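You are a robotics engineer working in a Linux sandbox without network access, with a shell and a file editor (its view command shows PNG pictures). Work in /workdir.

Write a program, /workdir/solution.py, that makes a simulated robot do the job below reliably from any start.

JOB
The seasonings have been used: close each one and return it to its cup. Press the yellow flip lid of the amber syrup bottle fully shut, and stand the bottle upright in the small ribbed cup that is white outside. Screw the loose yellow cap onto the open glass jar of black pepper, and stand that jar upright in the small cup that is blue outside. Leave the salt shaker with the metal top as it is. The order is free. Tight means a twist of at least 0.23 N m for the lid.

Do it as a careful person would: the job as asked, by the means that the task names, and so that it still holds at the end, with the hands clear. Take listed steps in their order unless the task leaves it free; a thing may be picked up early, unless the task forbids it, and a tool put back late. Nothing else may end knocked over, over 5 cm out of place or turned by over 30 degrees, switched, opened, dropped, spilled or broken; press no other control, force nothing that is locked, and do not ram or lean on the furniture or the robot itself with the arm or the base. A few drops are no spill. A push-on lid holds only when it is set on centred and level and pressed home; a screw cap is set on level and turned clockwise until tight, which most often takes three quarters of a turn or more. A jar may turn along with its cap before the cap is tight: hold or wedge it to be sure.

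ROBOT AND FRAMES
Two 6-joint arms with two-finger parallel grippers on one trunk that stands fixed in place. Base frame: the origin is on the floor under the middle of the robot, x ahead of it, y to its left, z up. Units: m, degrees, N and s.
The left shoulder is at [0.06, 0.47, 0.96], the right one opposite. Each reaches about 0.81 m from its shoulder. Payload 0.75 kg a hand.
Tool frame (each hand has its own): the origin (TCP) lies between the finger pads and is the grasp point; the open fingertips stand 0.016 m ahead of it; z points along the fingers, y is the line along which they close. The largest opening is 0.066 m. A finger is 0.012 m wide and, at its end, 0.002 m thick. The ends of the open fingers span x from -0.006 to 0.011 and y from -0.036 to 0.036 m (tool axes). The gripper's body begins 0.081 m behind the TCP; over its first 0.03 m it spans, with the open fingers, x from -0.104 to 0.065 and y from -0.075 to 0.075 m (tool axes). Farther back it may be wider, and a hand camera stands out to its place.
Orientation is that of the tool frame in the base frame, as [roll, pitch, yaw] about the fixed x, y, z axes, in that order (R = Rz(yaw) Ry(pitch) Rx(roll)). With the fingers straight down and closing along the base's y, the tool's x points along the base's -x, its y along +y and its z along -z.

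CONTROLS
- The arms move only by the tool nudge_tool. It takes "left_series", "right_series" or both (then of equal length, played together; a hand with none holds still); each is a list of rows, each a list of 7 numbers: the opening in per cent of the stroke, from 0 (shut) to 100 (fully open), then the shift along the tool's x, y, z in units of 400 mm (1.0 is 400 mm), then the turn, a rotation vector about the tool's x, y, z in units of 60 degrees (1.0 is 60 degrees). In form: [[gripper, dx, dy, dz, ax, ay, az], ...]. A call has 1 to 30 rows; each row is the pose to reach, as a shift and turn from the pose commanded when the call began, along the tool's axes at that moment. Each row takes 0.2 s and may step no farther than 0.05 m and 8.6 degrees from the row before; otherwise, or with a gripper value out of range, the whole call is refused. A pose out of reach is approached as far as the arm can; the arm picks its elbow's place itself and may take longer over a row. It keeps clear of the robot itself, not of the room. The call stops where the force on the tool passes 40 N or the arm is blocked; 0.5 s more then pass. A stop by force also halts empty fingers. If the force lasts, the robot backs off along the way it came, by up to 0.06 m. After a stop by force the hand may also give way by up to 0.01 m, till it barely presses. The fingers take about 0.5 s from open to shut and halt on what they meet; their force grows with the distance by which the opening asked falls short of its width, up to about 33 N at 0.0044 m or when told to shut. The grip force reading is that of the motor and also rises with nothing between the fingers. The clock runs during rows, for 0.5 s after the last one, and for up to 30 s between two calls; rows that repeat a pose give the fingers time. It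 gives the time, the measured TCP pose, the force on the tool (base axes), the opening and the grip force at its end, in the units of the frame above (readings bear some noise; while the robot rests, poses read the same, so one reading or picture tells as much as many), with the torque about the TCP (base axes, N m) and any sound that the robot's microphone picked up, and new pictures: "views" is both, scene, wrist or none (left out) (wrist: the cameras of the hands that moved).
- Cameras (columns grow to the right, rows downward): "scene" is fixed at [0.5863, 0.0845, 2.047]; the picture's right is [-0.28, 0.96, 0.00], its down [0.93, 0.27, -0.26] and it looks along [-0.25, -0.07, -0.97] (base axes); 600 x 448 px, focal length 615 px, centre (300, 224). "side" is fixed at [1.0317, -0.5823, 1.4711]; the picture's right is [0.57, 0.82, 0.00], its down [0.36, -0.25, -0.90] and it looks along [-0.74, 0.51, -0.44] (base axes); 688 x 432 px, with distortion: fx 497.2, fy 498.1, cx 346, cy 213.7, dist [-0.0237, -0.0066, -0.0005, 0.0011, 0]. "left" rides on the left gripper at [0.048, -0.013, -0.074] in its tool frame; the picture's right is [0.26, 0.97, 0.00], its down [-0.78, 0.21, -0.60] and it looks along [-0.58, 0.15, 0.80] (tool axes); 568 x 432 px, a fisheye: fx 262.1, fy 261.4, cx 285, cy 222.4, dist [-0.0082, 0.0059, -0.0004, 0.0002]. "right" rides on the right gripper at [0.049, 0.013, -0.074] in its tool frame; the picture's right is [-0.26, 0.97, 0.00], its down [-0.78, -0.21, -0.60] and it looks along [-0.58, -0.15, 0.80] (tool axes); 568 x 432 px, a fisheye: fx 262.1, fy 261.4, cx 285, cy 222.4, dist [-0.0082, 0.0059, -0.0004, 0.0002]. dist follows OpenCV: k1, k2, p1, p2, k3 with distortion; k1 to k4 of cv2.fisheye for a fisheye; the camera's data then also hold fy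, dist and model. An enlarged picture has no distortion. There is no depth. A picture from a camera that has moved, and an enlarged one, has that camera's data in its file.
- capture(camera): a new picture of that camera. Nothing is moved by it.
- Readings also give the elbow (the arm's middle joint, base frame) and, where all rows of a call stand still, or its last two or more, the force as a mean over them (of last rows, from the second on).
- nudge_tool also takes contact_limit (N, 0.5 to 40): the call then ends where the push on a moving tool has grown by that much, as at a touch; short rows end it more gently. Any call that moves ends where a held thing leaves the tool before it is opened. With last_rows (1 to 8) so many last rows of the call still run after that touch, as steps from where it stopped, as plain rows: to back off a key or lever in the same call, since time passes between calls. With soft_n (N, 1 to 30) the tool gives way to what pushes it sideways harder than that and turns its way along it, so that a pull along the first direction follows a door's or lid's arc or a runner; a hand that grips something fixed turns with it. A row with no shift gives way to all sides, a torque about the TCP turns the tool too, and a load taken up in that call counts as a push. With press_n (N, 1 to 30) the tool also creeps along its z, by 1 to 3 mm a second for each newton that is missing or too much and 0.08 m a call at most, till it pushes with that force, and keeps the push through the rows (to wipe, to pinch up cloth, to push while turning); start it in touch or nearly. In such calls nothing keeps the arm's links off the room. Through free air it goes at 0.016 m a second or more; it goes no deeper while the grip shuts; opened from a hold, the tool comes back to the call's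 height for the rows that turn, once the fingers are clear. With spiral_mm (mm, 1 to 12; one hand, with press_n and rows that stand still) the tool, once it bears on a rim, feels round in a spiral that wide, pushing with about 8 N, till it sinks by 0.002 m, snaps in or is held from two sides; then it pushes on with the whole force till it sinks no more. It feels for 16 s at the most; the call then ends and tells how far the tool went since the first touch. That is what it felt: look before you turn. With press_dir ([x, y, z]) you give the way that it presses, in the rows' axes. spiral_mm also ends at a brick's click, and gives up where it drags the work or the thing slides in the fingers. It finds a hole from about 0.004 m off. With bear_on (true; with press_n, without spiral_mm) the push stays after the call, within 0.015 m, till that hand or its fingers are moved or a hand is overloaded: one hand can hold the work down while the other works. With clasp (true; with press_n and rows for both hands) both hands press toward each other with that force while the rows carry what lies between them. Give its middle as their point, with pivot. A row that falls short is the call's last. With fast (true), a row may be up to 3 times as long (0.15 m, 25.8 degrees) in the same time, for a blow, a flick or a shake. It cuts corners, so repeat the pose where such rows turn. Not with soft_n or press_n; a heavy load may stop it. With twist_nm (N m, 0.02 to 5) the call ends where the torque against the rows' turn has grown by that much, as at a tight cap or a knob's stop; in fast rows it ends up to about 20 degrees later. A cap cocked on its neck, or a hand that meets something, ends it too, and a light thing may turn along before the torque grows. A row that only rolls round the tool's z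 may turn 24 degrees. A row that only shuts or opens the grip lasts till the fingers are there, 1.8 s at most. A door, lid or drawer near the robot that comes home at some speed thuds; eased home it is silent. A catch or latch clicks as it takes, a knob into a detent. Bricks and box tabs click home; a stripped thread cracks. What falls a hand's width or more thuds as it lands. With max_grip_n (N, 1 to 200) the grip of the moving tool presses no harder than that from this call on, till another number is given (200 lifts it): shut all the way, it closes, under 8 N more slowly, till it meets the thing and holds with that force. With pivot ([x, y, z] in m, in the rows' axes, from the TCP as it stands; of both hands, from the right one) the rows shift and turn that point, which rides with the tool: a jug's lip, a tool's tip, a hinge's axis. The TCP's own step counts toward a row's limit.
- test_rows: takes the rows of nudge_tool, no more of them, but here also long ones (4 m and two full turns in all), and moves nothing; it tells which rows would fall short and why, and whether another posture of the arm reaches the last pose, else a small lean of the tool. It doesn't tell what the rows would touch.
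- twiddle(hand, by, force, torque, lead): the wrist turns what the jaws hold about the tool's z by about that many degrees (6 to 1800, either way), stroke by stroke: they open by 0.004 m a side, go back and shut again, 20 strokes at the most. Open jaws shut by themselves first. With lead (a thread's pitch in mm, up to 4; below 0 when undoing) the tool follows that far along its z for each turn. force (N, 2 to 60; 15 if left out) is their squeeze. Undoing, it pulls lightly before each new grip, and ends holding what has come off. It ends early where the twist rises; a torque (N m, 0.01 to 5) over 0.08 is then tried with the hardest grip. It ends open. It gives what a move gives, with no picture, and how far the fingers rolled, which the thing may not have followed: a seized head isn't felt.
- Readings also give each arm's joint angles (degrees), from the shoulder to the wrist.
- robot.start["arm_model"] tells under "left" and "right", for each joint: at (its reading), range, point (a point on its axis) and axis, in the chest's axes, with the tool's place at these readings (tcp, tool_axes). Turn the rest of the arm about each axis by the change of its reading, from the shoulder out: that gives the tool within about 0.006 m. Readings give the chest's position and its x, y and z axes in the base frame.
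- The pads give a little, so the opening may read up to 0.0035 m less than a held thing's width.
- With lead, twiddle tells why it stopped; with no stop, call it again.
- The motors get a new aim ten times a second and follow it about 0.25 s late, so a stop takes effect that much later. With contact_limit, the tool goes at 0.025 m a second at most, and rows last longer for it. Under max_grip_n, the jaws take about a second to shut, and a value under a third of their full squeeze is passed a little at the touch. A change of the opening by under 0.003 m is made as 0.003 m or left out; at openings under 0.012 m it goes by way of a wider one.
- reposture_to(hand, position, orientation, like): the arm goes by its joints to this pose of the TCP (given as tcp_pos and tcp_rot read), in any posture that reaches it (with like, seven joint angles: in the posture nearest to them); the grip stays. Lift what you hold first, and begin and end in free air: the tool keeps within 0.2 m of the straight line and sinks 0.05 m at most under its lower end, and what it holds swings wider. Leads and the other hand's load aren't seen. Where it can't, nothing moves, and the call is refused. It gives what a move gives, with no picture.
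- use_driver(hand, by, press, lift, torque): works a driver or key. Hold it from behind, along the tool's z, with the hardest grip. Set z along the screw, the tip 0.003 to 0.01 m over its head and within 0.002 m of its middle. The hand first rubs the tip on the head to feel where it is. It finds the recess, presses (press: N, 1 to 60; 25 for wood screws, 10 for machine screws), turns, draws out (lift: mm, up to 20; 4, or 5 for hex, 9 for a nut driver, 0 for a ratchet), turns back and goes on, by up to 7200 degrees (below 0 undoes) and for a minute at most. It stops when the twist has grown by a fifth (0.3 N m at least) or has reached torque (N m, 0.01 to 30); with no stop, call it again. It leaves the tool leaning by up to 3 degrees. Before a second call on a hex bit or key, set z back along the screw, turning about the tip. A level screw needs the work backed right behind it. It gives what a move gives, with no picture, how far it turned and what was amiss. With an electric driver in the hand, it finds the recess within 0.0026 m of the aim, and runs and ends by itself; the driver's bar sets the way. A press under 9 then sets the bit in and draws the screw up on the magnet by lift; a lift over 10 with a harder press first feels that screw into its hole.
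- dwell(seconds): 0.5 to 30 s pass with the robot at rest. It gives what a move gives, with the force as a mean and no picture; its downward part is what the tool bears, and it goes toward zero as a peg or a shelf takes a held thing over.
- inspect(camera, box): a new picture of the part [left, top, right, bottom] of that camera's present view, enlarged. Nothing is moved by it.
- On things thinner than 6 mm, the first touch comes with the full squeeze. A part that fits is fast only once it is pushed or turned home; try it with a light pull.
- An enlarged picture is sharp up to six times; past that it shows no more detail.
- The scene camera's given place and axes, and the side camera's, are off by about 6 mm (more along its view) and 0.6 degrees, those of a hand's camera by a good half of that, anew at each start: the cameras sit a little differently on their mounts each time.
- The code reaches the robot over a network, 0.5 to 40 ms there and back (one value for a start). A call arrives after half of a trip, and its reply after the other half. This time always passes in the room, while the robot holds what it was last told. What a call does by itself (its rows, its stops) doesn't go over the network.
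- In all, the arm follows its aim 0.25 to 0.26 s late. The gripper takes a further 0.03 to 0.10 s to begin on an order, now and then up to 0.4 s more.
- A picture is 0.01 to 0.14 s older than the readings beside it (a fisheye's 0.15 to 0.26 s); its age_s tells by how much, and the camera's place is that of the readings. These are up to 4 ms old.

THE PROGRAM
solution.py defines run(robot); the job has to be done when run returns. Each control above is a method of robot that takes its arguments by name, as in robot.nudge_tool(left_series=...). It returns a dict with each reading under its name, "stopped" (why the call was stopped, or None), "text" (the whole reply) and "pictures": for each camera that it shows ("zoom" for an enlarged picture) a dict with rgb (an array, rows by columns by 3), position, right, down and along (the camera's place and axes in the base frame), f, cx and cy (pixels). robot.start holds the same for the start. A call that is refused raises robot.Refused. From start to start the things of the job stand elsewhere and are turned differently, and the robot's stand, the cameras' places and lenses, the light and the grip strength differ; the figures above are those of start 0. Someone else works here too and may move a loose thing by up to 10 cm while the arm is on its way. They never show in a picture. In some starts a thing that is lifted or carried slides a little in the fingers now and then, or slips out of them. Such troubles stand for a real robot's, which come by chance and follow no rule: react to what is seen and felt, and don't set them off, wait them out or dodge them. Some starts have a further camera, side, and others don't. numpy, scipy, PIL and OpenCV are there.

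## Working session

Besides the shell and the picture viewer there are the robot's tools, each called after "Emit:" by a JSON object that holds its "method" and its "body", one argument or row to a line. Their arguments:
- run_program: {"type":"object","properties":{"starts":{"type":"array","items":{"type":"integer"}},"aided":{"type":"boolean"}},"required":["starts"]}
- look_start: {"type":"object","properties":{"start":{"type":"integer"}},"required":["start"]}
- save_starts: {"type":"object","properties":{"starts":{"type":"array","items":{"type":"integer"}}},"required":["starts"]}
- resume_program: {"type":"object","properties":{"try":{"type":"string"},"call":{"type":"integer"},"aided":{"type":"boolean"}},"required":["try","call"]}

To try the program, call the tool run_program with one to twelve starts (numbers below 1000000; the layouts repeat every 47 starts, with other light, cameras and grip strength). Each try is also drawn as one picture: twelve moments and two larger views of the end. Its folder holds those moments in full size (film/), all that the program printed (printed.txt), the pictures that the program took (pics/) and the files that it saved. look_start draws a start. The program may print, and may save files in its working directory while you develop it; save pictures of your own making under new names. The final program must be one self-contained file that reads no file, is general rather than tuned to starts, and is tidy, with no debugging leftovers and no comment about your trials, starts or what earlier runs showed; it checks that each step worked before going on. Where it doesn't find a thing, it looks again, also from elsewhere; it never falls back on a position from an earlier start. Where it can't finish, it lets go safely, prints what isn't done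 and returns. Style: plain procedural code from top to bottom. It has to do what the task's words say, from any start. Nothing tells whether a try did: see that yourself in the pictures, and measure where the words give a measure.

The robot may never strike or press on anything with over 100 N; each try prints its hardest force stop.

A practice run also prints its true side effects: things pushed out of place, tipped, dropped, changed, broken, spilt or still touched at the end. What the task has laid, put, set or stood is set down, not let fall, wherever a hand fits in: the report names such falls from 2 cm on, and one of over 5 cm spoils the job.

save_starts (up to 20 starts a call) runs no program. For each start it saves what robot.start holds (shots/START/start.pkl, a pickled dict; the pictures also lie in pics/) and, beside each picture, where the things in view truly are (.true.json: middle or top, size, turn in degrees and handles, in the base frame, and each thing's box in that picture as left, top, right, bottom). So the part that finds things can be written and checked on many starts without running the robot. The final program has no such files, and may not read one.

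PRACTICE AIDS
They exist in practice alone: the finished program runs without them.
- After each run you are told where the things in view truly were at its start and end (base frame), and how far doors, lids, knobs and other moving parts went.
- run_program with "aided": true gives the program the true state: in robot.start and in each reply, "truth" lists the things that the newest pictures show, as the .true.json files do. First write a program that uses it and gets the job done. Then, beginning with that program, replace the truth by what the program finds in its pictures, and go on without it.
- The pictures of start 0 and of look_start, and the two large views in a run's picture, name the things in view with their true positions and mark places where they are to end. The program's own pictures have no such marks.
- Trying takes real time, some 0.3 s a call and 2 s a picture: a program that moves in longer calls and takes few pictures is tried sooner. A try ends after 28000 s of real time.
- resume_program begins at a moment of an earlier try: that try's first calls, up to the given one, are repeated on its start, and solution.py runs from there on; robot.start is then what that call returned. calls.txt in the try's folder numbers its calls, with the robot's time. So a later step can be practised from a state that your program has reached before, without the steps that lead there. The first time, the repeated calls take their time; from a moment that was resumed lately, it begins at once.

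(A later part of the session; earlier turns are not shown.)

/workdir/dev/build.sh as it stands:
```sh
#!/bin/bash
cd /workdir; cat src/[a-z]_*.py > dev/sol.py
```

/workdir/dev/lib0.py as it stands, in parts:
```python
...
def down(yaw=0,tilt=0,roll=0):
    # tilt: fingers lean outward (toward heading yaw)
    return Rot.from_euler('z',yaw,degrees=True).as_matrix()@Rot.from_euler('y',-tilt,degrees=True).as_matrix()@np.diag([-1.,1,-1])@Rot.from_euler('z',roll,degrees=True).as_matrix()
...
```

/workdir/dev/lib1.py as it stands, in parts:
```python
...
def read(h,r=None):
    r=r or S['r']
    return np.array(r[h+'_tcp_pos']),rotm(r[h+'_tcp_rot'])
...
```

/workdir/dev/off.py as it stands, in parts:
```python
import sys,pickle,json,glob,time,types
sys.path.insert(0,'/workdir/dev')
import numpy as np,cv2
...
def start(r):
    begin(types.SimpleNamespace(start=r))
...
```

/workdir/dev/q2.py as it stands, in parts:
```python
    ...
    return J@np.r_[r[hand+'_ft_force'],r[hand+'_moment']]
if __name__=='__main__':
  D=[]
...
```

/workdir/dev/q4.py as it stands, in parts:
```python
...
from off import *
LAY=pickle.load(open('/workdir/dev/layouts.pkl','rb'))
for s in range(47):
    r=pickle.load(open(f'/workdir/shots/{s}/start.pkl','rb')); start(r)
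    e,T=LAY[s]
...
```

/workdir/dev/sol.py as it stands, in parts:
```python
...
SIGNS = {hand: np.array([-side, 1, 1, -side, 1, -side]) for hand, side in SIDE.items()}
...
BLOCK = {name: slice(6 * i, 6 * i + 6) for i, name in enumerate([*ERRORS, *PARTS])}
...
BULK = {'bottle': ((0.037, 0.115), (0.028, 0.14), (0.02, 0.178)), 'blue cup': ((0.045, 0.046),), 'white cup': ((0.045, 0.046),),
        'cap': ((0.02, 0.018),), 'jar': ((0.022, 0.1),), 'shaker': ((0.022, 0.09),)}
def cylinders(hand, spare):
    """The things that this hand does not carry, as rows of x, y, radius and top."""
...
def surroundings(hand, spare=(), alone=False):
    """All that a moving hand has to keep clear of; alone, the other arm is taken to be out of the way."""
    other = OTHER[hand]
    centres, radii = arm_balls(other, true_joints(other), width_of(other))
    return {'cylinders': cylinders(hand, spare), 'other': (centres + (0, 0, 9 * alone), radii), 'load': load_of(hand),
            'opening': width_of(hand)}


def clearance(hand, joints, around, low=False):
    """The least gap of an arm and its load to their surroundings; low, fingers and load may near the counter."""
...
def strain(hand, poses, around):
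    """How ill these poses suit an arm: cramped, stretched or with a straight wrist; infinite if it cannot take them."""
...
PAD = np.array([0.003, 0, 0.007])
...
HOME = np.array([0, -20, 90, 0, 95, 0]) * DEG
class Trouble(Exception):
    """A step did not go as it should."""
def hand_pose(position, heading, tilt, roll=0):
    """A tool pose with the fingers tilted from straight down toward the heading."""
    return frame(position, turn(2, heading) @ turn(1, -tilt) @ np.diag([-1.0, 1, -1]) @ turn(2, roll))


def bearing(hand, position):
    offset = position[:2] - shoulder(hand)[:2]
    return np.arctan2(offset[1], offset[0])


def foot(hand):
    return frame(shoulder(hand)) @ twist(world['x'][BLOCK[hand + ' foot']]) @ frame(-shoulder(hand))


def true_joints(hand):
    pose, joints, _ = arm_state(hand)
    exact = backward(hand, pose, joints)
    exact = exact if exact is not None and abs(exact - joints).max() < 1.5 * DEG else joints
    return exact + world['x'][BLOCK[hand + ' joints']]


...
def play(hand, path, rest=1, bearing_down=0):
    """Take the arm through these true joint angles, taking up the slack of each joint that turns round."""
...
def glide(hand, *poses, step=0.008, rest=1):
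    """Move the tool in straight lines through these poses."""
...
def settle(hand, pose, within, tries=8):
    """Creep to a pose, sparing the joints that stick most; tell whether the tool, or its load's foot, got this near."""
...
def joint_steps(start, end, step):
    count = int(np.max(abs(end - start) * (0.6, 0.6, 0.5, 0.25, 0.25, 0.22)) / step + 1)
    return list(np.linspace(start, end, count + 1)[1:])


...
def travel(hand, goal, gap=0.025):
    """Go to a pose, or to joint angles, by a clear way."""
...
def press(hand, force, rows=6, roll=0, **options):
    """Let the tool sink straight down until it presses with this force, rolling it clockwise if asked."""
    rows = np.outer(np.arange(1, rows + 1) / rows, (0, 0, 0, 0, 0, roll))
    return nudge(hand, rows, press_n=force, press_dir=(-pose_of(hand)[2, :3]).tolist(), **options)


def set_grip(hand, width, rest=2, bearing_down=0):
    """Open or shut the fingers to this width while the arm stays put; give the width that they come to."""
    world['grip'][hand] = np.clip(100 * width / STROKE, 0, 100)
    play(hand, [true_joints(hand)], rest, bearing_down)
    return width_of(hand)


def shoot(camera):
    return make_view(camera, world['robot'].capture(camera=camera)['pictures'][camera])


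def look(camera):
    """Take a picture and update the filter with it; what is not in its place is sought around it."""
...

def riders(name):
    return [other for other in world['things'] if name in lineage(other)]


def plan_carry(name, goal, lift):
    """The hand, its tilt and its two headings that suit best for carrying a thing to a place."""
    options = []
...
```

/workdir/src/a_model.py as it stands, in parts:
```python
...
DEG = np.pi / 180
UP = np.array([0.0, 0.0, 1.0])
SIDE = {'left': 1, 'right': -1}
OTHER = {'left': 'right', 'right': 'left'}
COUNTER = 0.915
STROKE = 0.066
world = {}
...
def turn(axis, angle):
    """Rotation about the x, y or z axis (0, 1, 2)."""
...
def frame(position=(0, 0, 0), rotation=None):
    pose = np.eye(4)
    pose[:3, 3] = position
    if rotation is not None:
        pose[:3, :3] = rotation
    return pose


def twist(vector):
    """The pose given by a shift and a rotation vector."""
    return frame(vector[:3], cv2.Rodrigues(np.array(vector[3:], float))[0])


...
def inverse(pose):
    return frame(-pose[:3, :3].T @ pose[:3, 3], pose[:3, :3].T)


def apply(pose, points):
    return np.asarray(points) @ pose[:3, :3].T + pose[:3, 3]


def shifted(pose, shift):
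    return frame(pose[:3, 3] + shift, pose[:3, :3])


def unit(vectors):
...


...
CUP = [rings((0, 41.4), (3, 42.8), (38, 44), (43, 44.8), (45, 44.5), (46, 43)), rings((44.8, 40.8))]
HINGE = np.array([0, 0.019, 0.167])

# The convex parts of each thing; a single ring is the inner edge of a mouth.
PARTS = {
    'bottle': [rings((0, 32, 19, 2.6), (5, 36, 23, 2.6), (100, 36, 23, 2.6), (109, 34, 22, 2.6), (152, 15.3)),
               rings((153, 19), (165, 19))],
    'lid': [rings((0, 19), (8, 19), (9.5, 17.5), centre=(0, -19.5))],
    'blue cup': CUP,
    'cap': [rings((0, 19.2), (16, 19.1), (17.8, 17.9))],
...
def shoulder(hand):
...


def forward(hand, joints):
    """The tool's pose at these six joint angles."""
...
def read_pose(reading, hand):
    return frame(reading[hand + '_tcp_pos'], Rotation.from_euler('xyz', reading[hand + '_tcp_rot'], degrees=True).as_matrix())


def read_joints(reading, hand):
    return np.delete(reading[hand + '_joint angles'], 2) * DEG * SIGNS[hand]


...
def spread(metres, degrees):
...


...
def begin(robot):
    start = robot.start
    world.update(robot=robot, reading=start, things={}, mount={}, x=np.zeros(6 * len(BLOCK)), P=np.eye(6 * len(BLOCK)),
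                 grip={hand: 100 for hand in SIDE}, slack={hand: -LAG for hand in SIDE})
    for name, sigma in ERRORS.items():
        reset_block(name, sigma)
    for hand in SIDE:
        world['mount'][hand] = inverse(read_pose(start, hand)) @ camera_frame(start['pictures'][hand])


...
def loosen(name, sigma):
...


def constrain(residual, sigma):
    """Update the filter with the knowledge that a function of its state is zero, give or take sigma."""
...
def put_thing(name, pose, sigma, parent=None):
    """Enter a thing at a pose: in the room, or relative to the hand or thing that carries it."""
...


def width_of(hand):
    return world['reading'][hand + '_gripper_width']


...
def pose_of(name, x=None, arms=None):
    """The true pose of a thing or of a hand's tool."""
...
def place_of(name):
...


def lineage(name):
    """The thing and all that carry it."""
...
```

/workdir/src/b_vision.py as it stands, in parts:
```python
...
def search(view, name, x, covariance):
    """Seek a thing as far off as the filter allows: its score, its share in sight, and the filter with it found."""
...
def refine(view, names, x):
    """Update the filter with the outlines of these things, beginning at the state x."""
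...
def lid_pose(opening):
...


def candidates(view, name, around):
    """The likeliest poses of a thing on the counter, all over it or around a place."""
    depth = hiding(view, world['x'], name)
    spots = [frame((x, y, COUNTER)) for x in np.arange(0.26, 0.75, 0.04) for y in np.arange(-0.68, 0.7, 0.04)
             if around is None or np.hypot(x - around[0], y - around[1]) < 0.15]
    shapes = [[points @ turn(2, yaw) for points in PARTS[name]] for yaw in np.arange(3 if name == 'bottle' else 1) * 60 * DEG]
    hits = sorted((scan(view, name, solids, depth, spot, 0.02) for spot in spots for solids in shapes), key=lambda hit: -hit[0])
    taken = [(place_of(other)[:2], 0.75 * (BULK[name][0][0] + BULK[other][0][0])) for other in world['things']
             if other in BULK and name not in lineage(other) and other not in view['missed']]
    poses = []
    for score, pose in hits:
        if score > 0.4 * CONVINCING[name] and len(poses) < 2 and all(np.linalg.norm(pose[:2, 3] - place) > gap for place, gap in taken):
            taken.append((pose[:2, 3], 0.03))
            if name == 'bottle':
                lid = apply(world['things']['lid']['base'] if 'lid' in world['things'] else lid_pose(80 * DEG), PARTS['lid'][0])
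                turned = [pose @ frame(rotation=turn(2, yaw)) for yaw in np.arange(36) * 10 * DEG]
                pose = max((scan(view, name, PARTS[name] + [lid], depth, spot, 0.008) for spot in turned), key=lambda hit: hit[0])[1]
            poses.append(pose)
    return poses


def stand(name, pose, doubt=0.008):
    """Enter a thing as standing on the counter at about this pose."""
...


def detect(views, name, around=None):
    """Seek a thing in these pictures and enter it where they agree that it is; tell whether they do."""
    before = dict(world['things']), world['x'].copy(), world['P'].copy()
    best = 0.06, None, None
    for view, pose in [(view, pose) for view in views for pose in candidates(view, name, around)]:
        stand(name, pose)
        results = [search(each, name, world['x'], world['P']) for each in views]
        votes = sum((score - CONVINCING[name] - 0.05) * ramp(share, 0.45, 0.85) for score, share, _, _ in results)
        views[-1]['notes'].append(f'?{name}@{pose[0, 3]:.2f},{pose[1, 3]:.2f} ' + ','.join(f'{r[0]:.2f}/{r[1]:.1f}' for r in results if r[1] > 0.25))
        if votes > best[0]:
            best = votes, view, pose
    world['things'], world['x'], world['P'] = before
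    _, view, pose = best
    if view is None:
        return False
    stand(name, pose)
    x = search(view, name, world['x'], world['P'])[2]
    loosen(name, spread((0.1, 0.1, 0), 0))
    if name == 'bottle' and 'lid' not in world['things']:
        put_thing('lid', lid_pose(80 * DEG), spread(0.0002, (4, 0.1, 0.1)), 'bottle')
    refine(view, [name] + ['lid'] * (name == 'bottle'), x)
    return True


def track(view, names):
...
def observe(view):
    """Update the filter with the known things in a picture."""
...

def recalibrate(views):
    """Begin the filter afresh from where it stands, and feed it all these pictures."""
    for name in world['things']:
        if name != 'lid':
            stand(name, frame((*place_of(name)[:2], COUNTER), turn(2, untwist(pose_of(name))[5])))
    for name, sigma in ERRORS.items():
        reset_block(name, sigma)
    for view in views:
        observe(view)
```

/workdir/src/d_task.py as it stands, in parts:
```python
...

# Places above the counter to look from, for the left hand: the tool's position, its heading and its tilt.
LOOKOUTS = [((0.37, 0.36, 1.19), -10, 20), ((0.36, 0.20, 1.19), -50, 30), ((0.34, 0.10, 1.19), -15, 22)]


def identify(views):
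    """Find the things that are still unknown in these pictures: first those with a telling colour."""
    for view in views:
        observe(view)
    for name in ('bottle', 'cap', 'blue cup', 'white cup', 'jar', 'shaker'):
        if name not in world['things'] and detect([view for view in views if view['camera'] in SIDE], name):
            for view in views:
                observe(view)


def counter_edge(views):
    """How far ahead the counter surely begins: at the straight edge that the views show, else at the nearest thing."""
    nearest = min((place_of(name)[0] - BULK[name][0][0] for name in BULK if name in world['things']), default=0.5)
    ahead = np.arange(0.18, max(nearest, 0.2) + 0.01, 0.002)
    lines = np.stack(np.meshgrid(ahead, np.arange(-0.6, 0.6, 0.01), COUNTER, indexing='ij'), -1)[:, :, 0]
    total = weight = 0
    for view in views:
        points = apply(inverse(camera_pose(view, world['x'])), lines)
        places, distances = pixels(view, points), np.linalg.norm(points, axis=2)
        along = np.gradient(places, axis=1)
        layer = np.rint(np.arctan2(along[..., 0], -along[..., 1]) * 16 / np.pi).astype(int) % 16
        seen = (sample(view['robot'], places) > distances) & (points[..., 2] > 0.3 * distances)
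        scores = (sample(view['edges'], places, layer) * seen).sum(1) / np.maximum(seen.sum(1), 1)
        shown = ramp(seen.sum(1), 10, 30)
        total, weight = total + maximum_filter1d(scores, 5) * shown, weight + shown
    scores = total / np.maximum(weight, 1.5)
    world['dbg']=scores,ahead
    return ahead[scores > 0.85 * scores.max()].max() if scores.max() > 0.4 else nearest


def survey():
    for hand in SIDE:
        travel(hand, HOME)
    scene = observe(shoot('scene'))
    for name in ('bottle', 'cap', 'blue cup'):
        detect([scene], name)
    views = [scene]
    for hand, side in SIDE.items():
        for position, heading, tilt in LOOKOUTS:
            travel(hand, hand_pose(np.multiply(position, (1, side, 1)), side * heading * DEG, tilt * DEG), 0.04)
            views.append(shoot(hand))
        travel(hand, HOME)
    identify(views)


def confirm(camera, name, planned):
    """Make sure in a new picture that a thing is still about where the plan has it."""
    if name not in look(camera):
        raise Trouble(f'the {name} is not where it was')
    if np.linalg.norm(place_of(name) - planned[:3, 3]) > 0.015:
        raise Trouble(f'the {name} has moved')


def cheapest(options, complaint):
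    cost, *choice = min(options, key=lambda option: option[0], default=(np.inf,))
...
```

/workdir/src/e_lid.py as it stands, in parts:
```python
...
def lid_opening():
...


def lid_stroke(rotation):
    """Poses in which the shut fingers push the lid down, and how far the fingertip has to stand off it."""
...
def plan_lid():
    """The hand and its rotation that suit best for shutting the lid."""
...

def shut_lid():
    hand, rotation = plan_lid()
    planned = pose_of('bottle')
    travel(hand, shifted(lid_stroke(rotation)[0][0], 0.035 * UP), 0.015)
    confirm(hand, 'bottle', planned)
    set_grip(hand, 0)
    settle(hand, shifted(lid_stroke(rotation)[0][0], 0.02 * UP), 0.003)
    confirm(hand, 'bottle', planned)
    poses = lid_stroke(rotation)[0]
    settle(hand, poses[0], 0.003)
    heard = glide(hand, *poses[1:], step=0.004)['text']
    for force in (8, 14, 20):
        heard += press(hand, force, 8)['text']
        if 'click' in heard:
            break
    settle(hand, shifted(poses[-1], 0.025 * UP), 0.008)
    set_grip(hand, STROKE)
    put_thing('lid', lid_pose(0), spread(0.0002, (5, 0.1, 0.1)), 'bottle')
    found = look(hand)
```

```bash
cd /workdir; python - <<'EOF'
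p='/workdir/src/d_task.py'; s=open(p).read()
s=s.replace("ahead = np.arange(0.18, max(nearest, 0.2) + 0.01, 0.002)","ahead = np.arange(0.23, max(nearest, 0.23) + 0.01, 0.002)").replace("    world['dbg']=scores,ahead\n","")
old=s[s.index("# Places above the counter"):s.index("def counter_edge")]
new='''# Places above the counter to look from, for the left hand: the tool's position, its heading and its tilt.
LOOKOUTS = [((0.37, 0.36, 1.19), -10, 20), ((0.36, 0.20, 1.19), -50, 30), ((0.34, 0.10, 1.19), -15, 22)]
FURTHER_LOOKOUTS = [((0.36, 0.54, 1.15), 5, 25), ((0.50, 0.40, 1.17), -25, 25), ((0.48, 0.22, 1.19), -35, 25),
                    ((0.42, 0.02, 1.19), -45, 30)]


def forget(name):
    for rider in riders(name):
        del world['things'][rider]


def identify(views):
    """Find the things in these pictures, first those with a telling colour; forget those that are gone."""
    for view in views:
        observe(view)
    close = [view for view in views if view['camera'] in SIDE]
    for name in BULK:
        if name in world['things'] and not world['things'][name]['parent'] and name not in world['done']:
            if sum(name in view['found'] for view in views) < sum(name in view['missed'] for view in views):
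                forget(name)
    for name in ('bottle', 'cap', 'blue cup', 'white cup', 'jar', 'shaker'):
        if name not in world['things'] and not (name == 'cap' and 'cap on' in world['done']) and detect(close, name):
            for view in views:
                observe(view)


def look_from(lookouts):
    views = []
    for hand, side in SIDE.items():
        for position, heading, tilt in lookouts:
            travel(hand, hand_pose(np.multiply(position, (1, side, 1)), side * heading * DEG, tilt * DEG), 0.04)
            views.append(shoot(hand))
        travel(hand, HOME)
    return views


'''
s=s.replace(old,new)
old=s[s.index("def survey():"):s.index("def confirm(")]
new='''def survey():
    """Look the counter over with all cameras, and again from elsewhere if a thing is not found."""
    for hand in SIDE:
        travel(hand, HOME)
    scene = observe(shoot('scene'))
    for name in ('bottle', 'cap', 'blue cup'):
        if name not in world['things'] and not world['done']:
            detect([scene], name)
    views = [scene]
    for lookouts in (LOOKOUTS, FURTHER_LOOKOUTS):
        views += look_from(lookouts)
        identify(views)
        if all(name in world['things'] for name in BULK):
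            break
    world['edge'] = counter_edge(views)


def need(*names):
    for name in names:
        if name not in world['things']:
            raise Trouble(f'the {name} cannot be found')


'''
s=s.replace(old,new)
open(p,'w').write(s)

p='/workdir/src/a_model.py'; s=open(p).read()
s=s.replace("world.update(robot=robot, reading=start, things={}, mount={}, x=","world.update(robot=robot, reading=start, things={}, mount={}, done=set(),\n                 x=")
s+='''

def riders(name):
    """The thing or hand's load and all that it carries."""
    return [other for other in world['things'] if name in lineage(other)]
'''
s=s.replace("HINGE = np.array([0, 0.019, 0.167])","HINGE = np.array([0, 0.019, 0.167])\nRIM, SEAT, CUP_FLOOR = 0.1, 0.089, 0.008")
open(p,'w').write(s)

p='/workdir/src/b_vision.py'; s=open(p).read()
s=s[:s.index("\n\ndef recalibrate")]
s=s.replace('''    if name == 'bottle' and 'lid' not in world['things']:
        put_thing('lid', lid_pose(80 * DEG), spread(0.0002, (4, 0.1, 0.1)), 'bottle')
    refine(view, [name] + ['lid'] * (name == 'bottle'), x)
''','''    if name == 'bottle' and 'lid' not in world['things']:
        put_thing('lid', expected_lid(), spread(0.0002, (4, 0.1, 0.1)), 'bottle')
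    if name == 'jar' and 'cap on' in world['done'] and 'cap' not in world['things']:
        put_thing('cap', frame(SEAT * UP), spread(0.0015, 1), 'jar')
    refine(view, [name] + ['lid'] * (name == 'bottle'), x)
''')
s=s.replace("apply(world['things']['lid']['base'] if 'lid' in world['things'] else lid_pose(80 * DEG), PARTS['lid'][0])","apply(expected_lid(), PARTS['lid'][0])")
s=s.replace('''def candidates(view''','''def expected_lid():
    return lid_pose(0 if 'lid' in world['done'] else 80 * DEG)


def candidates(view''')
open(p,'w').write(s)

p='/workdir/src/e_lid.py'; s=open(p).read()
s=s[:s.index("def shut_lid():")]+'''def measure_lid(hand):
    """How far the lid stands open in a new picture."""
    view, scores = observe(shoot(hand)), {}
    if 'bottle' not in view['found']:
        raise Trouble('the bottle is not where it was')
    for opening in np.arange(0, 151, 10) * DEG:
        put_thing('lid', lid_pose(opening), spread(0.0002, (2, 0.1, 0.1)), 'bottle')
        scores[opening] = search(view, 'lid', world['x'], world['P'])[0]
    put_thing('lid', lid_pose(max(scores, key=scores.get)), spread(0.0002, (4, 0.1, 0.1)), 'bottle')
    observe(view)
    return lid_opening()


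def shut_lid():
    need('bottle')
    hand, rotation = plan_lid()
    planned = pose_of('bottle')
    travel(hand, shifted(lid_stroke(rotation)[0][0], 0.035 * UP), 0.015)
    confirm(hand, 'bottle', planned)
    set_grip(hand, 0)
    settle(hand, shifted(lid_stroke(rotation)[0][0], 0.02 * UP), 0.003)
    confirm(hand, 'bottle', planned)
    poses = lid_stroke(rotation)[0]
    settle(hand, poses[0], 0.003)
    heard = glide(hand, *poses[1:], step=0.004)
    for force in (8, 14, 20):
        heard += press(hand, force, 8)['text']
        if 'click' in heard:
            break
    settle(hand, shifted(poses[-1], 0.025 * UP), 0.008)
    set_grip(hand, STROKE)
    loosen('bottle', spread((0.002, 0.002, 0), (0, 0, 2)))
    if measure_lid(hand) > (8 if 'click' in heard else 3) * DEG:
        raise Trouble('the lid has not shut')
    put_thing('lid', lid_pose(0), spread(0.0002, 0.1), 'bottle')
'''
open(p,'w').write(s)
EOF
cat > src/f_carry.py <<'EOF'


# ---------------------------------------------------------------- picking and placing

# The height at which each thing is gripped, and its width there.
GRIPS = {'bottle': (0.159, 0.039), 'jar': (0.059, 0.042), 'cap': (0.012, 0.038)}
BACK = frame((0, 0, -0.055))


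def grip_pose(name, place, heading, tilt):
    """The pose of a hand that grips a thing which stands at this place."""
    return hand_pose(place + GRIPS[name][0] * UP, heading, tilt) @ frame(-PAD * (name != 'cap', 1, 1))


def room_for(hand, *names):
    """The surroundings of an empty, open hand that is to work on these things."""
    spare = [rider for name in names for rider in riders(name)]
    return dict(surroundings(hand, spare, alone=True), opening=STROKE, load=())


def stance(hand, name, place, tilt, lift, around):
    """The cost and heading of the best way to grip a thing at a place, to lift it and to back off from it."""
    best = np.inf, 0
    for swing in sorted(np.arange(-90, 91, 15) * DEG, key=abs):
        if abs(swing) < best[0]:
            heading = bearing(hand, place) + swing
            pose = grip_pose(name, place, heading, tilt)
            best = min(best, (strain(hand, [pose, pose @ BACK, shifted(pose, lift * UP)], around) + abs(swing), heading))
    return best


def carrying(name, goal, lift, hands=SIDE):
    """The ways of carrying a thing to a place: their cost, the hand, its tilt and its heading at the pick."""
    options = []
    for hand in hands:
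        around = room_for(hand, name)
        for tilt in np.arange(0, 51 if name == 'cap' else 91, 10) * DEG:
            cost, heading = stance(hand, name, place_of(name), tilt, 0.03, around)
            if cost < np.inf:
                cost += stance(hand, name, goal, tilt, lift, around)[0] + abs(tilt - (name != 'cap') * 30 * DEG)
                options.append((cost, hand, tilt, heading))
    return options


def reach_round(hand, name, heading, tilt):
    """Bring the open fingers round a thing, guided by the hand's camera."""
    planned = pose_of(name)
    set_grip(hand, STROKE)
    travel(hand, grip_pose(name, place_of(name), heading, tilt) @ BACK)
    for back, within in ((0.025, 0.004), (0, 0.002)):
        confirm(hand, name, planned)
        settle(hand, grip_pose(name, place_of(name), heading, tilt) @ frame((0, 0, -back)), within)
    confirm(hand, name, planned)


def fits(hand, name):
    return abs(width_of(hand) - GRIPS[name][1]) < 0.006


def clamp(hand, name):
    set_grip(hand, 0, rest=6, bearing_down=0.5)
    if not fits(hand, name):
        raise Trouble(f'the fingers did not get the {name}')


def grasp(hand, name, heading, tilt):
    """Grip a thing and note how it sits in the fingers: still on its floor, but squared up between the pads."""
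    reach_round(hand, name, heading, tilt)
    clamp(hand, name)
    standing = pose_of(name)
    put_thing(name, inverse(pose_of(hand)) @ standing, spread(0.002, 4), hand)
    ahead = unit(np.cross(pose_of(hand)[:3, 1], UP))
    constrain(lambda x: np.array([pose_of(name, x)[:3, 2] @ ahead, pose_of(name, x)[2, 3] - standing[2, 3]]), (0.2 * DEG, 0.0003))
    centre(hand, name)


def centre(hand, name):
    """Tell the filter that a held thing lies midway between the fingers and square to them."""
    def off_centre(x):
        held = inverse(pose_of(hand, x)) @ pose_of(name, x)
        return np.array([apply(held, GRIPS[name][0] * UP)[1], held[1, 2]])
    constrain(off_centre, (0.0003, 0.5 * DEG))


def standing_pose(hand, name, place, heading):
    """The pose of a hand in which what it holds stands upright at a place."""
    held = inverse(pose_of(hand)) @ pose_of(name)
    up = held[:3, 2]
    left = unit((0, 1, 0) - up * up[1])
    rotation = turn(2, heading) @ np.array([np.cross(left, up), left, up])
    return frame(place - rotation @ held[:3, 3], rotation)


def check_hold(hand, name):
    """Measure anew how a thing sits in the fingers; give all that the hand's camera finds."""
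    loosen(name, spread(0.001, 0.1 if name == 'cap' else 0.7))
    centre(hand, name)
    found = look(hand)
    if name not in found or not fits(hand, name):
        raise Trouble(f'the {name} is not in the fingers')
    return found


def pick(name, options):
    """Pick a thing up in the best of these ways; give the hand."""
    hand, tilt, heading = cheapest(options, f'neither hand can carry the {name}')
    travel(OTHER[hand], HOME)
    grasp(hand, name, heading, tilt)
    loosen(hand + ' joints', np.full(6, 0.15 * DEG))
    settle(hand, shifted(pose_of(hand), 0.03 * UP), 0.008)
    check_hold(hand, name)
    return hand


def leaving(hand, name, place, height):
    """The cost and heading of the best way to stand a held thing at a place."""
    tilt = np.arcsin(np.clip(-pose_of(hand)[:3, 0] @ pose_of(name)[:3, 2], -1, 1))
    return stance(hand, name, place, tilt, height, room_for(hand, name))


def hover(hand, name, place, height):
    """Bring a held thing upright to this height above a place; give the hand's heading."""
    heading, = cheapest([leaving(hand, name, place, height)], f'the {name} cannot be brought to its place')
    travel(hand, standing_pose(hand, name, place + height * UP, heading), 0.02)
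    return heading


def release(hand, name, floor):
    """Open the fingers and back off from a thing that stands at this height."""
    pose = pose_of(name)
    set_grip(hand, STROKE)
    stand(name, frame((*pose[:2, 3], floor), turn(2, np.arctan2(pose[1, 0], pose[0, 0]))), 0.004)
    settle(hand, pose_of(hand) @ BACK, 0.012)


def lower(hand, name, place, heading):
    """Lower a held thing straight onto a place until something bears it; tell whether it got down."""
    glide(hand, standing_pose(hand, name, place + 0.005 * UP, heading), step=0.004)
    for _ in range(4):
        height = place_of(name)[2]
        press(hand, 3)
        if height - place_of(name)[2] < 0.001:
            return abs(place_of(name)[2] - place[2]) < 0.008
    return False


def free_places(name, gap):
    """Places on the counter where a thing would stand this far from all others."""
    x, y, radius, _ = cylinders(None, riders(name)).T
    places = [np.array([ahead, aside, COUNTER]) for ahead in np.arange(world['edge'] + 0.04, 0.62, 0.02)
              for aside in np.arange(-0.44, 0.45, 0.02)]
    return [place for place in places if np.min(np.hypot(x - place[0], y - place[1]) - radius) > BULK[name][0][0] + gap]


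def set_down(hand, name, place):
    """Stand a held thing on the counter."""
    heading = hover(hand, name, place, 0.03)
    check_hold(hand, name)
    look('scene')
    if not any(np.linalg.norm(free - place) < 0.015 for free in free_places(name, 0.01)):
        raise Trouble(f'the place for the {name} is taken')
    settle(hand, standing_pose(hand, name, place + 0.02 * UP, heading), 0.004)
    if not lower(hand, name, place, heading):
        raise Trouble(f'the {name} does not come to stand')
    release(hand, name, COUNTER)
    confirm(hand, name, pose_of(name))


def floor_of(cup):
    return place_of(cup) + CUP_FLOOR * UP


def stow(name, cup):
    """Stand a thing in its cup."""
    need(name, cup)
    hand = pick(name, carrying(name, floor_of(cup), 0.066))
    for _ in range(4):
        planned = place_of(cup)
        heading = hover(hand, name, floor_of(cup), 0.066)
        if cup not in {**check_hold(hand, name), **look('scene')}:
            raise Trouble(f'the {cup} is not where it was')
        if np.linalg.norm(place_of(cup) - planned) > 0.015:
            continue
        for _ in range(2):
            settle(hand, standing_pose(hand, name, floor_of(cup) + 0.052 * UP, heading), 0.0015)
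            check_hold(hand, name)
            look('scene')
            if np.linalg.norm((place_of(name) - place_of(cup))[:2]) < 0.002:
                break
        if np.linalg.norm(place_of(cup) - planned) > 0.015:
            continue
        if lower(hand, name, floor_of(cup), heading):
            release(hand, name, floor_of(cup)[2])
            if name not in look(hand) or np.linalg.norm(place_of(name) - floor_of(cup)) > 0.024:
                raise Trouble(f'the {name} is not in its cup')
            travel(hand, HOME)
            return
        settle(hand, standing_pose(hand, name, floor_of(cup) + 0.066 * UP, heading), 0.008)
        loosen(cup, spread((0.005, 0.005, 0), 0))
    raise Trouble(f'the {name} does not go into its cup')
EOF
cat > src/g_cap.py <<'EOF'


# ---------------------------------------------------------------- the screw cap

# The right hand holds the jar from the side while the left one turns the cap from above, a stroke at a time.
HOLD_TILT, SWEEP, TWIST = 80 * DEG, 120 * DEG, 0.3


def holding(place):
    """The cost and heading of the best way for the right hand to hold the jar at a place."""
    return stance('right', 'jar', place, HOLD_TILT, 0, room_for('right', 'jar', 'cap'))


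def turning(place, held_from):
    """The cost and first heading of the best stroke on which the left hand's camera stays off the right hand."""
    around, options = room_for('left', 'jar', 'cap'), []
    for heading in held_from + np.arange(-15, 61, 15) * DEG:
        poses = [grip_pose('cap', place + SEAT * UP, heading - back, 0) for back in np.linspace(0, SWEEP, 5)]
        options.append((strain('left', [poses[0] @ BACK] + poses, around) + abs(heading - held_from) / 3, heading))
    return min(options)


def capping_cost(place):
    cost, held_from = holding(place)
    return cost + turning(place, held_from)[0] if cost < np.inf else cost


def place_jar():
    """See to it that the jar stands where both hands can work on it."""
    need('jar', 'cap')
    here = place_of('jar')
    places = [place for place in free_places('jar', 0.04)
              if np.linalg.norm((place - shoulder('left'))[:2]) < 0.56 and np.linalg.norm((place - shoulder('right'))[:2]) < 0.8]
    staying = capping_cost(here)
    for cost, index in sorted((capping_cost(place), index) for index, place in enumerate(places))[:6]:
        if staying < cost + 1.5:
            break
        options = [option for option in carrying('jar', places[index], 0.03) if option[0] < np.inf]
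        if options and cost < np.inf:
            hand = pick('jar', options)
            set_down(hand, 'jar', places[index])
            travel(hand, HOME)
            return
    if staying == np.inf:
        raise Trouble('there is no room to cap the jar')


def capping(hands=('left',)):
    """The ways of carrying the cap to the top of the jar."""
    around, options = room_for('left', 'cap'), []
    for tilt in np.arange(0, 41, 10) * DEG:
        cost, heading = stance('left', 'cap', place_of('cap'), tilt, 0.03, around)
        cost += stance('left', 'cap', place_of('jar') + SEAT * UP, tilt, 0.06, room_for('left', 'cap', 'jar'))[0]
        options.append((cost + 3 * tilt, 'left', tilt, heading))
    return options


def place_cap():
    """See to it that the left hand can pick the cap up."""
    if min(capping())[0] < np.inf:
        return
    places = sorted(free_places('cap', 0.05), key=lambda place: np.linalg.norm(place - place_of('jar') - (0.02, 0.13, 0)))
    for place in places[:12]:
        options = [option for option in carrying('cap', place, 0.03) if option[0] < np.inf]
        if options:
            hand = pick('cap', options)
            set_down(hand, 'cap', place)
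            travel(hand, HOME)
            return


def hold_jar():
    if world['things']['jar']['parent'] != 'right':
        heading, = cheapest([holding(place_of('jar'))], 'the right hand cannot hold the jar')
        grasp('right', 'jar', heading, HOLD_TILT)


def cap_on_jar():
    """Where the cap is as seen from the jar's foot."""
    return (inverse(pose_of('jar')) @ pose_of('cap'))[:3, 3]


def put_cap_on():
    place_jar()
    place_cap()
    pick('cap', capping())
    tilt = np.arcsin(-pose_of('left')[2, 0])
    heading = stance('left', 'cap', place_of('jar') + SEAT * UP, tilt, 0.06, room_for('left', 'cap', 'jar'))[1]

    def over(height):
        return standing_pose('left', 'cap', apply(pose_of('jar'), height * UP), heading)

    travel('left', over(RIM + 0.05), 0.02)
    check_hold('left', 'cap')
    hold_jar()
    for _ in range(3):
        for height, within in ((0.025, 0.004), (0.011, 0.002), (0.005, 0.001)):
            settle('left', over(RIM + height), within)
            check_hold('left', 'cap')
            look('right')
        glide('left', over(RIM - 0.004), step=0.002)
        for options in ({}, {}, {'spiral_mm': 3}):
            if options and cap_on_jar()[2] < SEAT + 0.004:
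                break
            press('left', 3, **options)
        check_hold('left', 'cap')
        look('right')
        if cap_on_jar()[2] < SEAT + 0.005 and np.linalg.norm(cap_on_jar()[:2]) < 0.005:
            set_grip('left', STROKE)
            put_thing('cap', frame(SEAT * UP), spread((0.0005, 0.0005, 0.002), 1), 'jar')
            settle('left', pose_of('left') @ BACK, 0.012)
            confirm('right', 'cap', pose_of('cap'))
            return
    raise Trouble('the cap does not go onto the jar')


def screw_cap():
    """Turn the cap clockwise until it has twice withstood the twist."""
    place_jar() if world['things']['jar']['parent'] != 'right' else None
    hold_jar()
    right = pose_of('right')
    heading, = cheapest([turning(place_of('jar'), np.arctan2(right[1, 2], right[0, 2]))], 'the left hand cannot turn the cap')
    reach_round('left', 'cap', heading, 0)
    wound, withstood = true_joints('left')[5], 0
    for _ in range(12):
        clamp('left', 'cap')
        stop = press('left', 3, 20, SWEEP, twist_nm=TWIST)['stopped'] or ''
        turned = abs(true_joints('left')[5] - wound)
        withstood = (withstood * (turned < 40 * DEG) + 1) * ('torque' in stop)
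        set_grip('left', 0.054)
        if withstood == 2:
            break
        joints = true_joints('left')
        play('left', joint_steps(joints, np.r_[joints[:5], wound], 0.03))
        confirm('left', 'cap', pose_of('cap'))
        settle('left', grip_pose('cap', place_of('cap'), heading, 0), 0.002)
    set_grip('left', STROKE)
    settle('left', pose_of('left') @ BACK, 0.012)
    loosen('cap', spread((0, 0, 0.002), 2))
    confirm('right', 'cap', pose_of('cap'))
    if withstood < 2:
        raise Trouble('the cap does not get tight')
    travel('left', HOME)
    release('right', 'jar', COUNTER)
    confirm('right', 'jar', pose_of('jar'))
    travel('right', HOME)
EOF
cat > src/h_run.py <<'EOF'


# ---------------------------------------------------------------- the job

def park(hand, name):
    """Stand what a hand still holds where it is, or else at the nearest free place."""
    if place_of(name)[2] < COUNTER + CUP_FLOOR + 0.004:
        return release(hand, name, COUNTER)
    for place in sorted(free_places(name, 0.04), key=lambda place: np.linalg.norm(place - place_of(name)))[:60]:
        if leaving(hand, name, place, 0.03)[0] < 3:
            return set_down(hand, name, place)
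    raise Trouble(f'there is no place to put the {name}')


def free_hands():
    """Put down whatever is held, and withdraw both arms."""
    for hand in SIDE:
        for name in [name for name, thing in world['things'].items() if thing['parent'] == hand]:
            if fits(hand, name):
                park(hand, name)
            else:
                forget(name)
        set_grip(hand, STROKE)
        if clearance(hand, true_joints(hand), surroundings(hand)) < 0.01:
            settle(hand, pose_of(hand) @ BACK, 0.012)
        travel(hand, HOME)


# Each step with its name, what it does and what it has to follow.
STEPS = [('lid', shut_lid, None),
         ('bottle', lambda: stow('bottle', 'white cup'), 'lid'),
         ('cap on', put_cap_on, None),
         ('cap', screw_cap, 'cap on'),
         ('jar', lambda: stow('jar', 'blue cup'), 'cap')]
UNDONE = {'lid': "the bottle's lid is not shut", 'bottle': 'the bottle is not in the white cup',
          'cap': "the jar's cap is not tight", 'jar': 'the jar is not in the blue cup'}


def run(robot):
    begin(robot)
    failures, ready = {name: 0 for name, _, _ in STEPS}, False
    while True:
        open_steps = [(name, step) for name, step, after in STEPS
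                      if name not in world['done'] and failures[name] < 4 and (after is None or after in world['done'])]
        if not open_steps:
            break
        name, step = open_steps[0]
        try:
            if not ready:
                free_hands()
                survey()
                ready = True
            step()
            world['done'].add(name)
        except (Trouble, robot.Refused) as trouble:
            print(f'Starting afresh: {trouble}')
            failures[name] += 1
            ready = False
    try:
        free_hands()
    except (Trouble, robot.Refused) as trouble:
        print(f'Cannot withdraw: {trouble}')
    for name, complaint in UNDONE.items():
        if name not in world['done']:
            print(f'Not done: {complaint}')
EOF
bash dev/build.sh; python -c "
import sys; sys.path.insert(0,'dev'); import sol"
```

```text
(no output)
```

```bash
cd /workdir; cat > dev/mock.py <<'EOF'
import sys,time; sys.path.insert(0,'/workdir/dev')
from off import *
LAY=pickle.load(open('/workdir/dev/layouts.pkl','rb'))
EDGE={}
def setq(hand,q):
    P=forward(hand,q); R=world['reading']
    R[hand+'_tcp_pos']=P[:3,3]; R[hand+'_tcp_rot']=Rotation.from_matrix(P[:3,:3]).as_euler('xyz',degrees=True)
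    R[hand+'_joint angles']=np.insert(q/DEG*SIGNS[hand],2,0)
LOG=[]
def play(hand,path,rest=1,bearing_down=0):
    if path: setq(hand,path[-1]-world['x'][BLOCK[hand+' joints']])
    return 'click'
def set_grip(hand,w,rest=2,bearing_down=0):
    if w==0:
        for n in GRIPS:
            if n in world['things'] and np.linalg.norm(apply(pose_of(n),GRIPS[n][0]*UP)-apply(pose_of(hand),PAD))<0.008: w=GRIPS[n][1]
    world['reading'][hand+'_gripper_width']=w; return w
def press(hand,force,rows=6,roll=0,**o):
    held=[n for n,t in world['things'].items() if t['parent']==hand]
    if held:
        n=held[0]; p=place_of(n); z=COUNTER
        for c,h in (('white cup',CUP_FLOOR),('blue cup',CUP_FLOOR),('jar',SEAT)):
            if c!=n and np.linalg.norm((place_of(c)-p)[:2])<0.02 and p[2]>COUNTER+h-0.003: z=max(z,COUNTER+h)
        glide(hand,shifted(pose_of(hand),(z-p[2])*UP))
    return {'text':'click','stopped':'torque' if roll else None}
sol.play=play; sol.set_grip=set_grip; sol.press=press
sol.look=lambda c:{n:1 for n in world['things']}
sol.measure_lid=lambda h:0
sol.constrain=lambda *a:None
_ch=sol.cheapest
def ch(options,complaint):
    r=_ch(options,complaint); LOG.append('%.1f'%min(o[0] for o in options)); return r
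sol.cheapest=ch
_pick=sol.pick
def pick(name,options):
    o=min(options,key=lambda o:o[0],default=None)
    if o: LOG.append('[%s %s%d]'%(name,o[1][0],round(o[2]/DEG)))
    return _pick(name,options)
sol.pick=pick
_hold=sol.hold_jar
def hold():
    if world['things']['jar']['parent']!='right': LOG.append('hold@%.2f,%.2f'%tuple(place_of('jar')[:2]))
    _hold()
sol.hold_jar=hold
def one(s,jitter=None):
    r=pickle.load(open(f'/workdir/shots/{s}/start.pkl','rb')); start(r); world['reading']=dict(r)
    e,T=LAY[s]; T=dict(T); e=min((0.292,0.338,0.382),key=lambda a:abs(a-e-0.004)) if s!=6 else 0.338
    fill={'blue cup':(0.5,0.42),'white cup':(0.5,-0.3),'cap':(0.5,0.25),'shaker':(0.55,-0.42)}
    for n in fill:
        if n not in T: T[n]=frame((*fill[n],COUNTER))
    if jitter is not None:
        n=jitter.choice(['bottle','jar','cap','blue cup','white cup'])
        while True:
            a=jitter.uniform(0,7); p=T[n][:3,3]+jitter.uniform(0.04,0.1)*np.array([np.cos(a),np.sin(a),0])
            if p[0]>e+BULK[n][0][0] and all(m==n or np.linalg.norm(p-T[m][:3,3])>BULK[n][0][0]+BULK[m][0][0]+0.02 for m in T): break
        T[n]=frame(p,T[n][:3,:3]); LOG.append('%s->%.2f,%.2f'%(n,*p[:2]))
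    for n,p in T.items(): stand(n,p,0.001)
    put_thing('lid',lid_pose(80*DEG),spread(0.001,1),'bottle'); world['edge']=e
    for h in SIDE: setq(h,HOME)
    ok=True
    for name,step,_ in STEPS:
        try: step(); world['done'].add(name)
        except Trouble as t: LOG.append(f'** {name}: {t}'); ok=False; break
    return ok
if __name__=='__main__':
    args=sys.argv[1:]; jit=args and args[0].startswith('j')
    for s in [int(a) for a in args[bool(jit):]] or range(47):
        LOG.clear(); t=time.time(); one(s,np.random.default_rng(s+1000*int(args[0][1:])) if jit else None); print(s,' '.join(LOG),'%.0fs'%(time.time()-t),flush=True)
EOF
(python dev/mock.py $(seq 0 23) > /tmp/m1.txt 2>&1 &) ; python dev/mock.py $(seq 24 46) > /tmp/m2.txt 2>&1; sleep 20; cat /tmp/m1.txt /tmp/m2.txt
```

```text
0 1.4 [bottle r40] 0.2 0.0 [jar l30] 0.0 0.0 [cap l0] 0.4 hold@0.38,0.14 1.7 0.1 [jar l30] 1.3 1.3 1s
1 1.2 [bottle r30] 0.0 0.0 [jar l30] 0.0 0.0 [cap l10] 1.7 hold@0.33,0.12 1.6 0.0 [jar l30] 1.3 1.3 1s
2 2.1 [bottle r40] 0.2 0.0 [jar l30] 0.0 0.0 [cap l0] 0.3 hold@0.38,0.14 1.7 0.1 [jar l30] 1.3 1.3 1s
3 1.6 [bottle r60] 1.1 0.5 [jar l30] 0.0 0.0 [cap l20] 1.1 hold@0.33,0.12 1.6 0.0 [jar l30] 1.3 1.3 2s
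4 1.2 [bottle r30] 0.1 0.1 [jar l40] 0.6 0.2 [cap l10] 2.3 hold@0.38,0.08 1.6 1.5 [jar l30] 1.3 1.3 1s
5 1.3 [bottle r30] 0.0 0.0 [jar l30] 0.0 0.0 [cap l0] 0.4 hold@0.33,0.12 1.6 0.0 [jar l30] 1.3 1.3 2s
6 1.4 [bottle r60] 1.6 0.3 [cap l10] 1.8 hold@0.44,0.16 2.2 0.9 [jar l30] 1.3 1.3 1s
7 1.5 [bottle r50] 0.5 0.0 [jar l30] 0.0 0.0 [cap l10] 1.5 hold@0.33,0.12 1.6 0.0 [jar l30] 1.3 1.3 1s
8 3.0 [bottle r50] 0.3 0.0 [jar l30] 0.0 0.0 [cap l0] 0.2 hold@0.33,0.12 1.6 0.0 [jar l30] 1.3 1.3 1s
9 1.5 [bottle r50] 0.3 0.0 [cap l0] 0.0 hold@0.34,0.20 2.0 0.0 [jar l30] 1.3 1.3 2s
10 2.1 [bottle l50] 0.8 0.5 [jar l30] 0.0 0.0 [cap l0] 0.5 hold@0.33,0.14 1.6 0.0 [jar l30] 1.3 1.3 2s
11 1.3 [bottle r50] 0.3 0.0 [jar l30] 0.0 0.0 [cap l20] 1.5 hold@0.38,0.14 1.7 0.1 [jar l30] 1.3 1.3 1s
12 1.8 [bottle r60] 1.1 0.5 [jar l40] 0.4 0.2 [cap l10] 2.8 hold@0.42,0.12 1.7 1.5 [jar l30] 1.3 1.3 1s
13 1.4 [bottle r40] 0.3 0.0 [jar l30] 0.0 0.0 [cap l10] 1.2 hold@0.38,0.14 1.7 0.1 [jar l30] 1.3 1.3 1s
14 1.4 [bottle r30] 0.0 0.0 [jar l30] 0.0 0.0 [cap l10] 1.1 hold@0.33,0.10 1.6 0.1 [jar l30] 1.3 1.3 1s
15 1.4 [bottle r30] 0.0 0.0 ** cap on: there is no room to cap the jar 1s
16 1.4 [bottle r50] 0.4 0.0 [jar l50] 1.2 0.7 [cap l10] 1.6 hold@0.42,0.18 2.3 0.1 [jar l30] 1.3 1.3 1s
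17 2.1 [bottle r30] 0.0 0.0 [jar r40] 0.3 0.1 [cap l10] 1.0 hold@0.33,0.12 1.6 0.0 [jar l30] 1.3 1.3 1s
18 1.2 [bottle r30] 0.0 0.0 [jar l30] 0.0 0.0 [cap l0] 0.0 hold@0.33,0.12 1.6 0.0 [jar l30] 1.3 1.3 1s
19 1.2 [bottle r50] 0.6 0.0 [cap l0] 0.4 hold@0.35,0.17 1.8 0.0 [jar l30] 1.3 1.3 1s
20 2.1 [bottle r30] 0.1 0.0 [jar l30] 0.0 0.0 [cap l0] 0.5 hold@0.33,0.12 1.6 0.0 [jar l30] 1.3 1.3 1s
21 1.5 [bottle r30] 0.1 0.1 [jar l30] 0.0 0.0 [cap l0] 0.1 hold@0.33,0.12 1.6 0.0 [jar l30] 1.3 1.3 1s
22 1.5 [bottle r50] 0.6 0.0 [jar l30] 0.1 0.0 [cap l0] 0.4 hold@0.38,0.14 1.7 0.1 [jar l30] 1.3 1.3 1s
23 1.5 [bottle r50] 0.4 0.0 [cap l10] 3.2 hold@0.38,0.13 1.6 0.2 [jar l30] 1.3 1.3 1s
24 1.5 [bottle r40] 0.3 0.0 [jar l30] 0.1 0.0 [cap l20] 1.2 hold@0.38,0.14 1.7 0.1 [jar l30] 1.3 1.3 1s
25 1.8 [bottle r30] 0.0 0.0 [jar l40] 0.2 0.0 [cap l0] ** cap on: neither hand can carry the cap 1s
26 1.5 [bottle r50] 0.4 0.0 [cap l10] 2.9 hold@0.40,0.11 1.6 0.9 [jar l30] 1.3 1.3 1s
27 1.8 [bottle r30] 0.0 0.0 [jar r40] 0.3 0.1 [cap l10] 0.5 hold@0.33,0.12 1.6 0.0 [jar l30] 1.3 1.3 1s
28 1.9 [bottle r30] 0.2 0.0 [cap l0] 0.8 hold@0.33,0.08 1.6 0.3 [jar l30] 1.3 1.3 1s
29 2.1 [bottle r40] 0.2 0.0 [cap l0] 1.4 hold@0.41,0.13 1.7 0.7 [jar l30] 1.3 1.3 1s
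/workdir/dev/sol.py:902: UserWarning: Gimbal lock detected. Setting third angle to zero since it is not possible to uniquely determine all angles.
  play(hand, route(hand, goal, gap))
/workdir/dev/sol.py:839: UserWarning: Gimbal lock detected. Setting third angle to zero since it is not possible to uniquely determine all angles.
  return play(hand, path[1:], rest)
30 2.9 [bottle l90] 1.9 0.8 [jar l30] 0.0 0.0 [cap l0] 0.5 hold@0.38,0.14 1.7 0.1 [jar l30] 1.3 1.3 1s
31 4.6 [bottle r50] 0.8 0.0 [jar l30] 0.0 0.0 [cap l0] 0.6 hold@0.33,0.12 1.6 0.0 [jar l30] 1.3 1.3 2s
32 1.2 [bottle r30] 0.0 0.0 [jar l30] 0.0 0.0 [cap l10] 1.5 hold@0.33,0.12 1.6 0.0 [jar l30] 1.3 1.3 1s
33 1.3 [bottle r30] 0.0 0.0 [jar l30] 0.0 0.0 [cap l0] 1.6 hold@0.33,0.12 1.6 0.0 [jar l30] 1.3 1.3 1s
34 1.3 [bottle r30] 0.0 0.0 [jar l40] 0.3 0.0 [cap l10] 0.6 hold@0.33,0.12 1.6 0.0 [jar l30] 1.3 1.3 1s
35 1.9 [bottle r90] 1.9 0.0 [cap l0] 0.2 hold@0.41,0.16 2.1 0.2 [jar l30] 1.3 1.3 1s
36 1.3 [bottle r30] 0.1 0.0 [jar l30] 0.0 0.0 [cap l0] 0.6 hold@0.38,0.14 1.7 0.1 [jar l30] 1.3 1.3 1s
37 1.4 [bottle r40] 0.2 0.0 [jar l30] 0.0 0.0 [cap l0] 0.0 hold@0.33,0.12 1.6 0.0 [jar l30] 1.3 1.3 1s
38 1.3 [bottle r30] 0.1 0.0 [cap l10] 0.5 hold@0.40,0.14 1.7 0.3 [jar l30] 1.3 1.3 1s
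39 1.2 [bottle r50] 0.3 0.0 [jar l30] 0.1 0.0 [cap l10] 0.7 hold@0.42,0.18 2.3 0.1 [jar l30] 1.3 1.3 1s
40 4.8 [bottle r60] 1.1 0.5 [jar l30] 0.0 0.0 [cap l0] 0.4 hold@0.38,0.14 1.7 0.1 [jar l30] 1.3 1.3 2s
41 3.5 [bottle r90] 2.0 0.2 [jar l30] 0.0 0.0 [cap l0] 0.0 hold@0.33,0.12 1.6 0.0 [jar l30] 1.3 1.3 2s
42 1.9 [bottle r40] 0.2 0.0 [jar l40] 0.4 0.0 [cap l10] 0.8 hold@0.38,0.12 1.6 0.3 [jar l30] 1.3 1.3 1s
43 2.0 [bottle r50] 1.0 0.0 [cap l0] 0.0 hold@0.34,0.24 2.7 0.0 [jar l30] 1.4 1.3 1s
44 2.0 [bottle r90] 1.6 0.0 [jar l30] 0.0 0.0 [cap l20] 1.6 hold@0.38,0.14 1.7 0.1 [jar l30] 1.3 1.3 1s
45 3.0 [bottle r40] 0.3 0.0 [jar l30] 0.0 0.0 [cap l0] 0.0 hold@0.33,0.12 1.6 0.0 [jar l30] 1.3 1.3 1s
46 1.6 [bottle r60] 1.0 0.4 [cap l0] 0.2 hold@0.35,0.13 1.6 0.0 [jar l30] 1.3 1.3 1s
```

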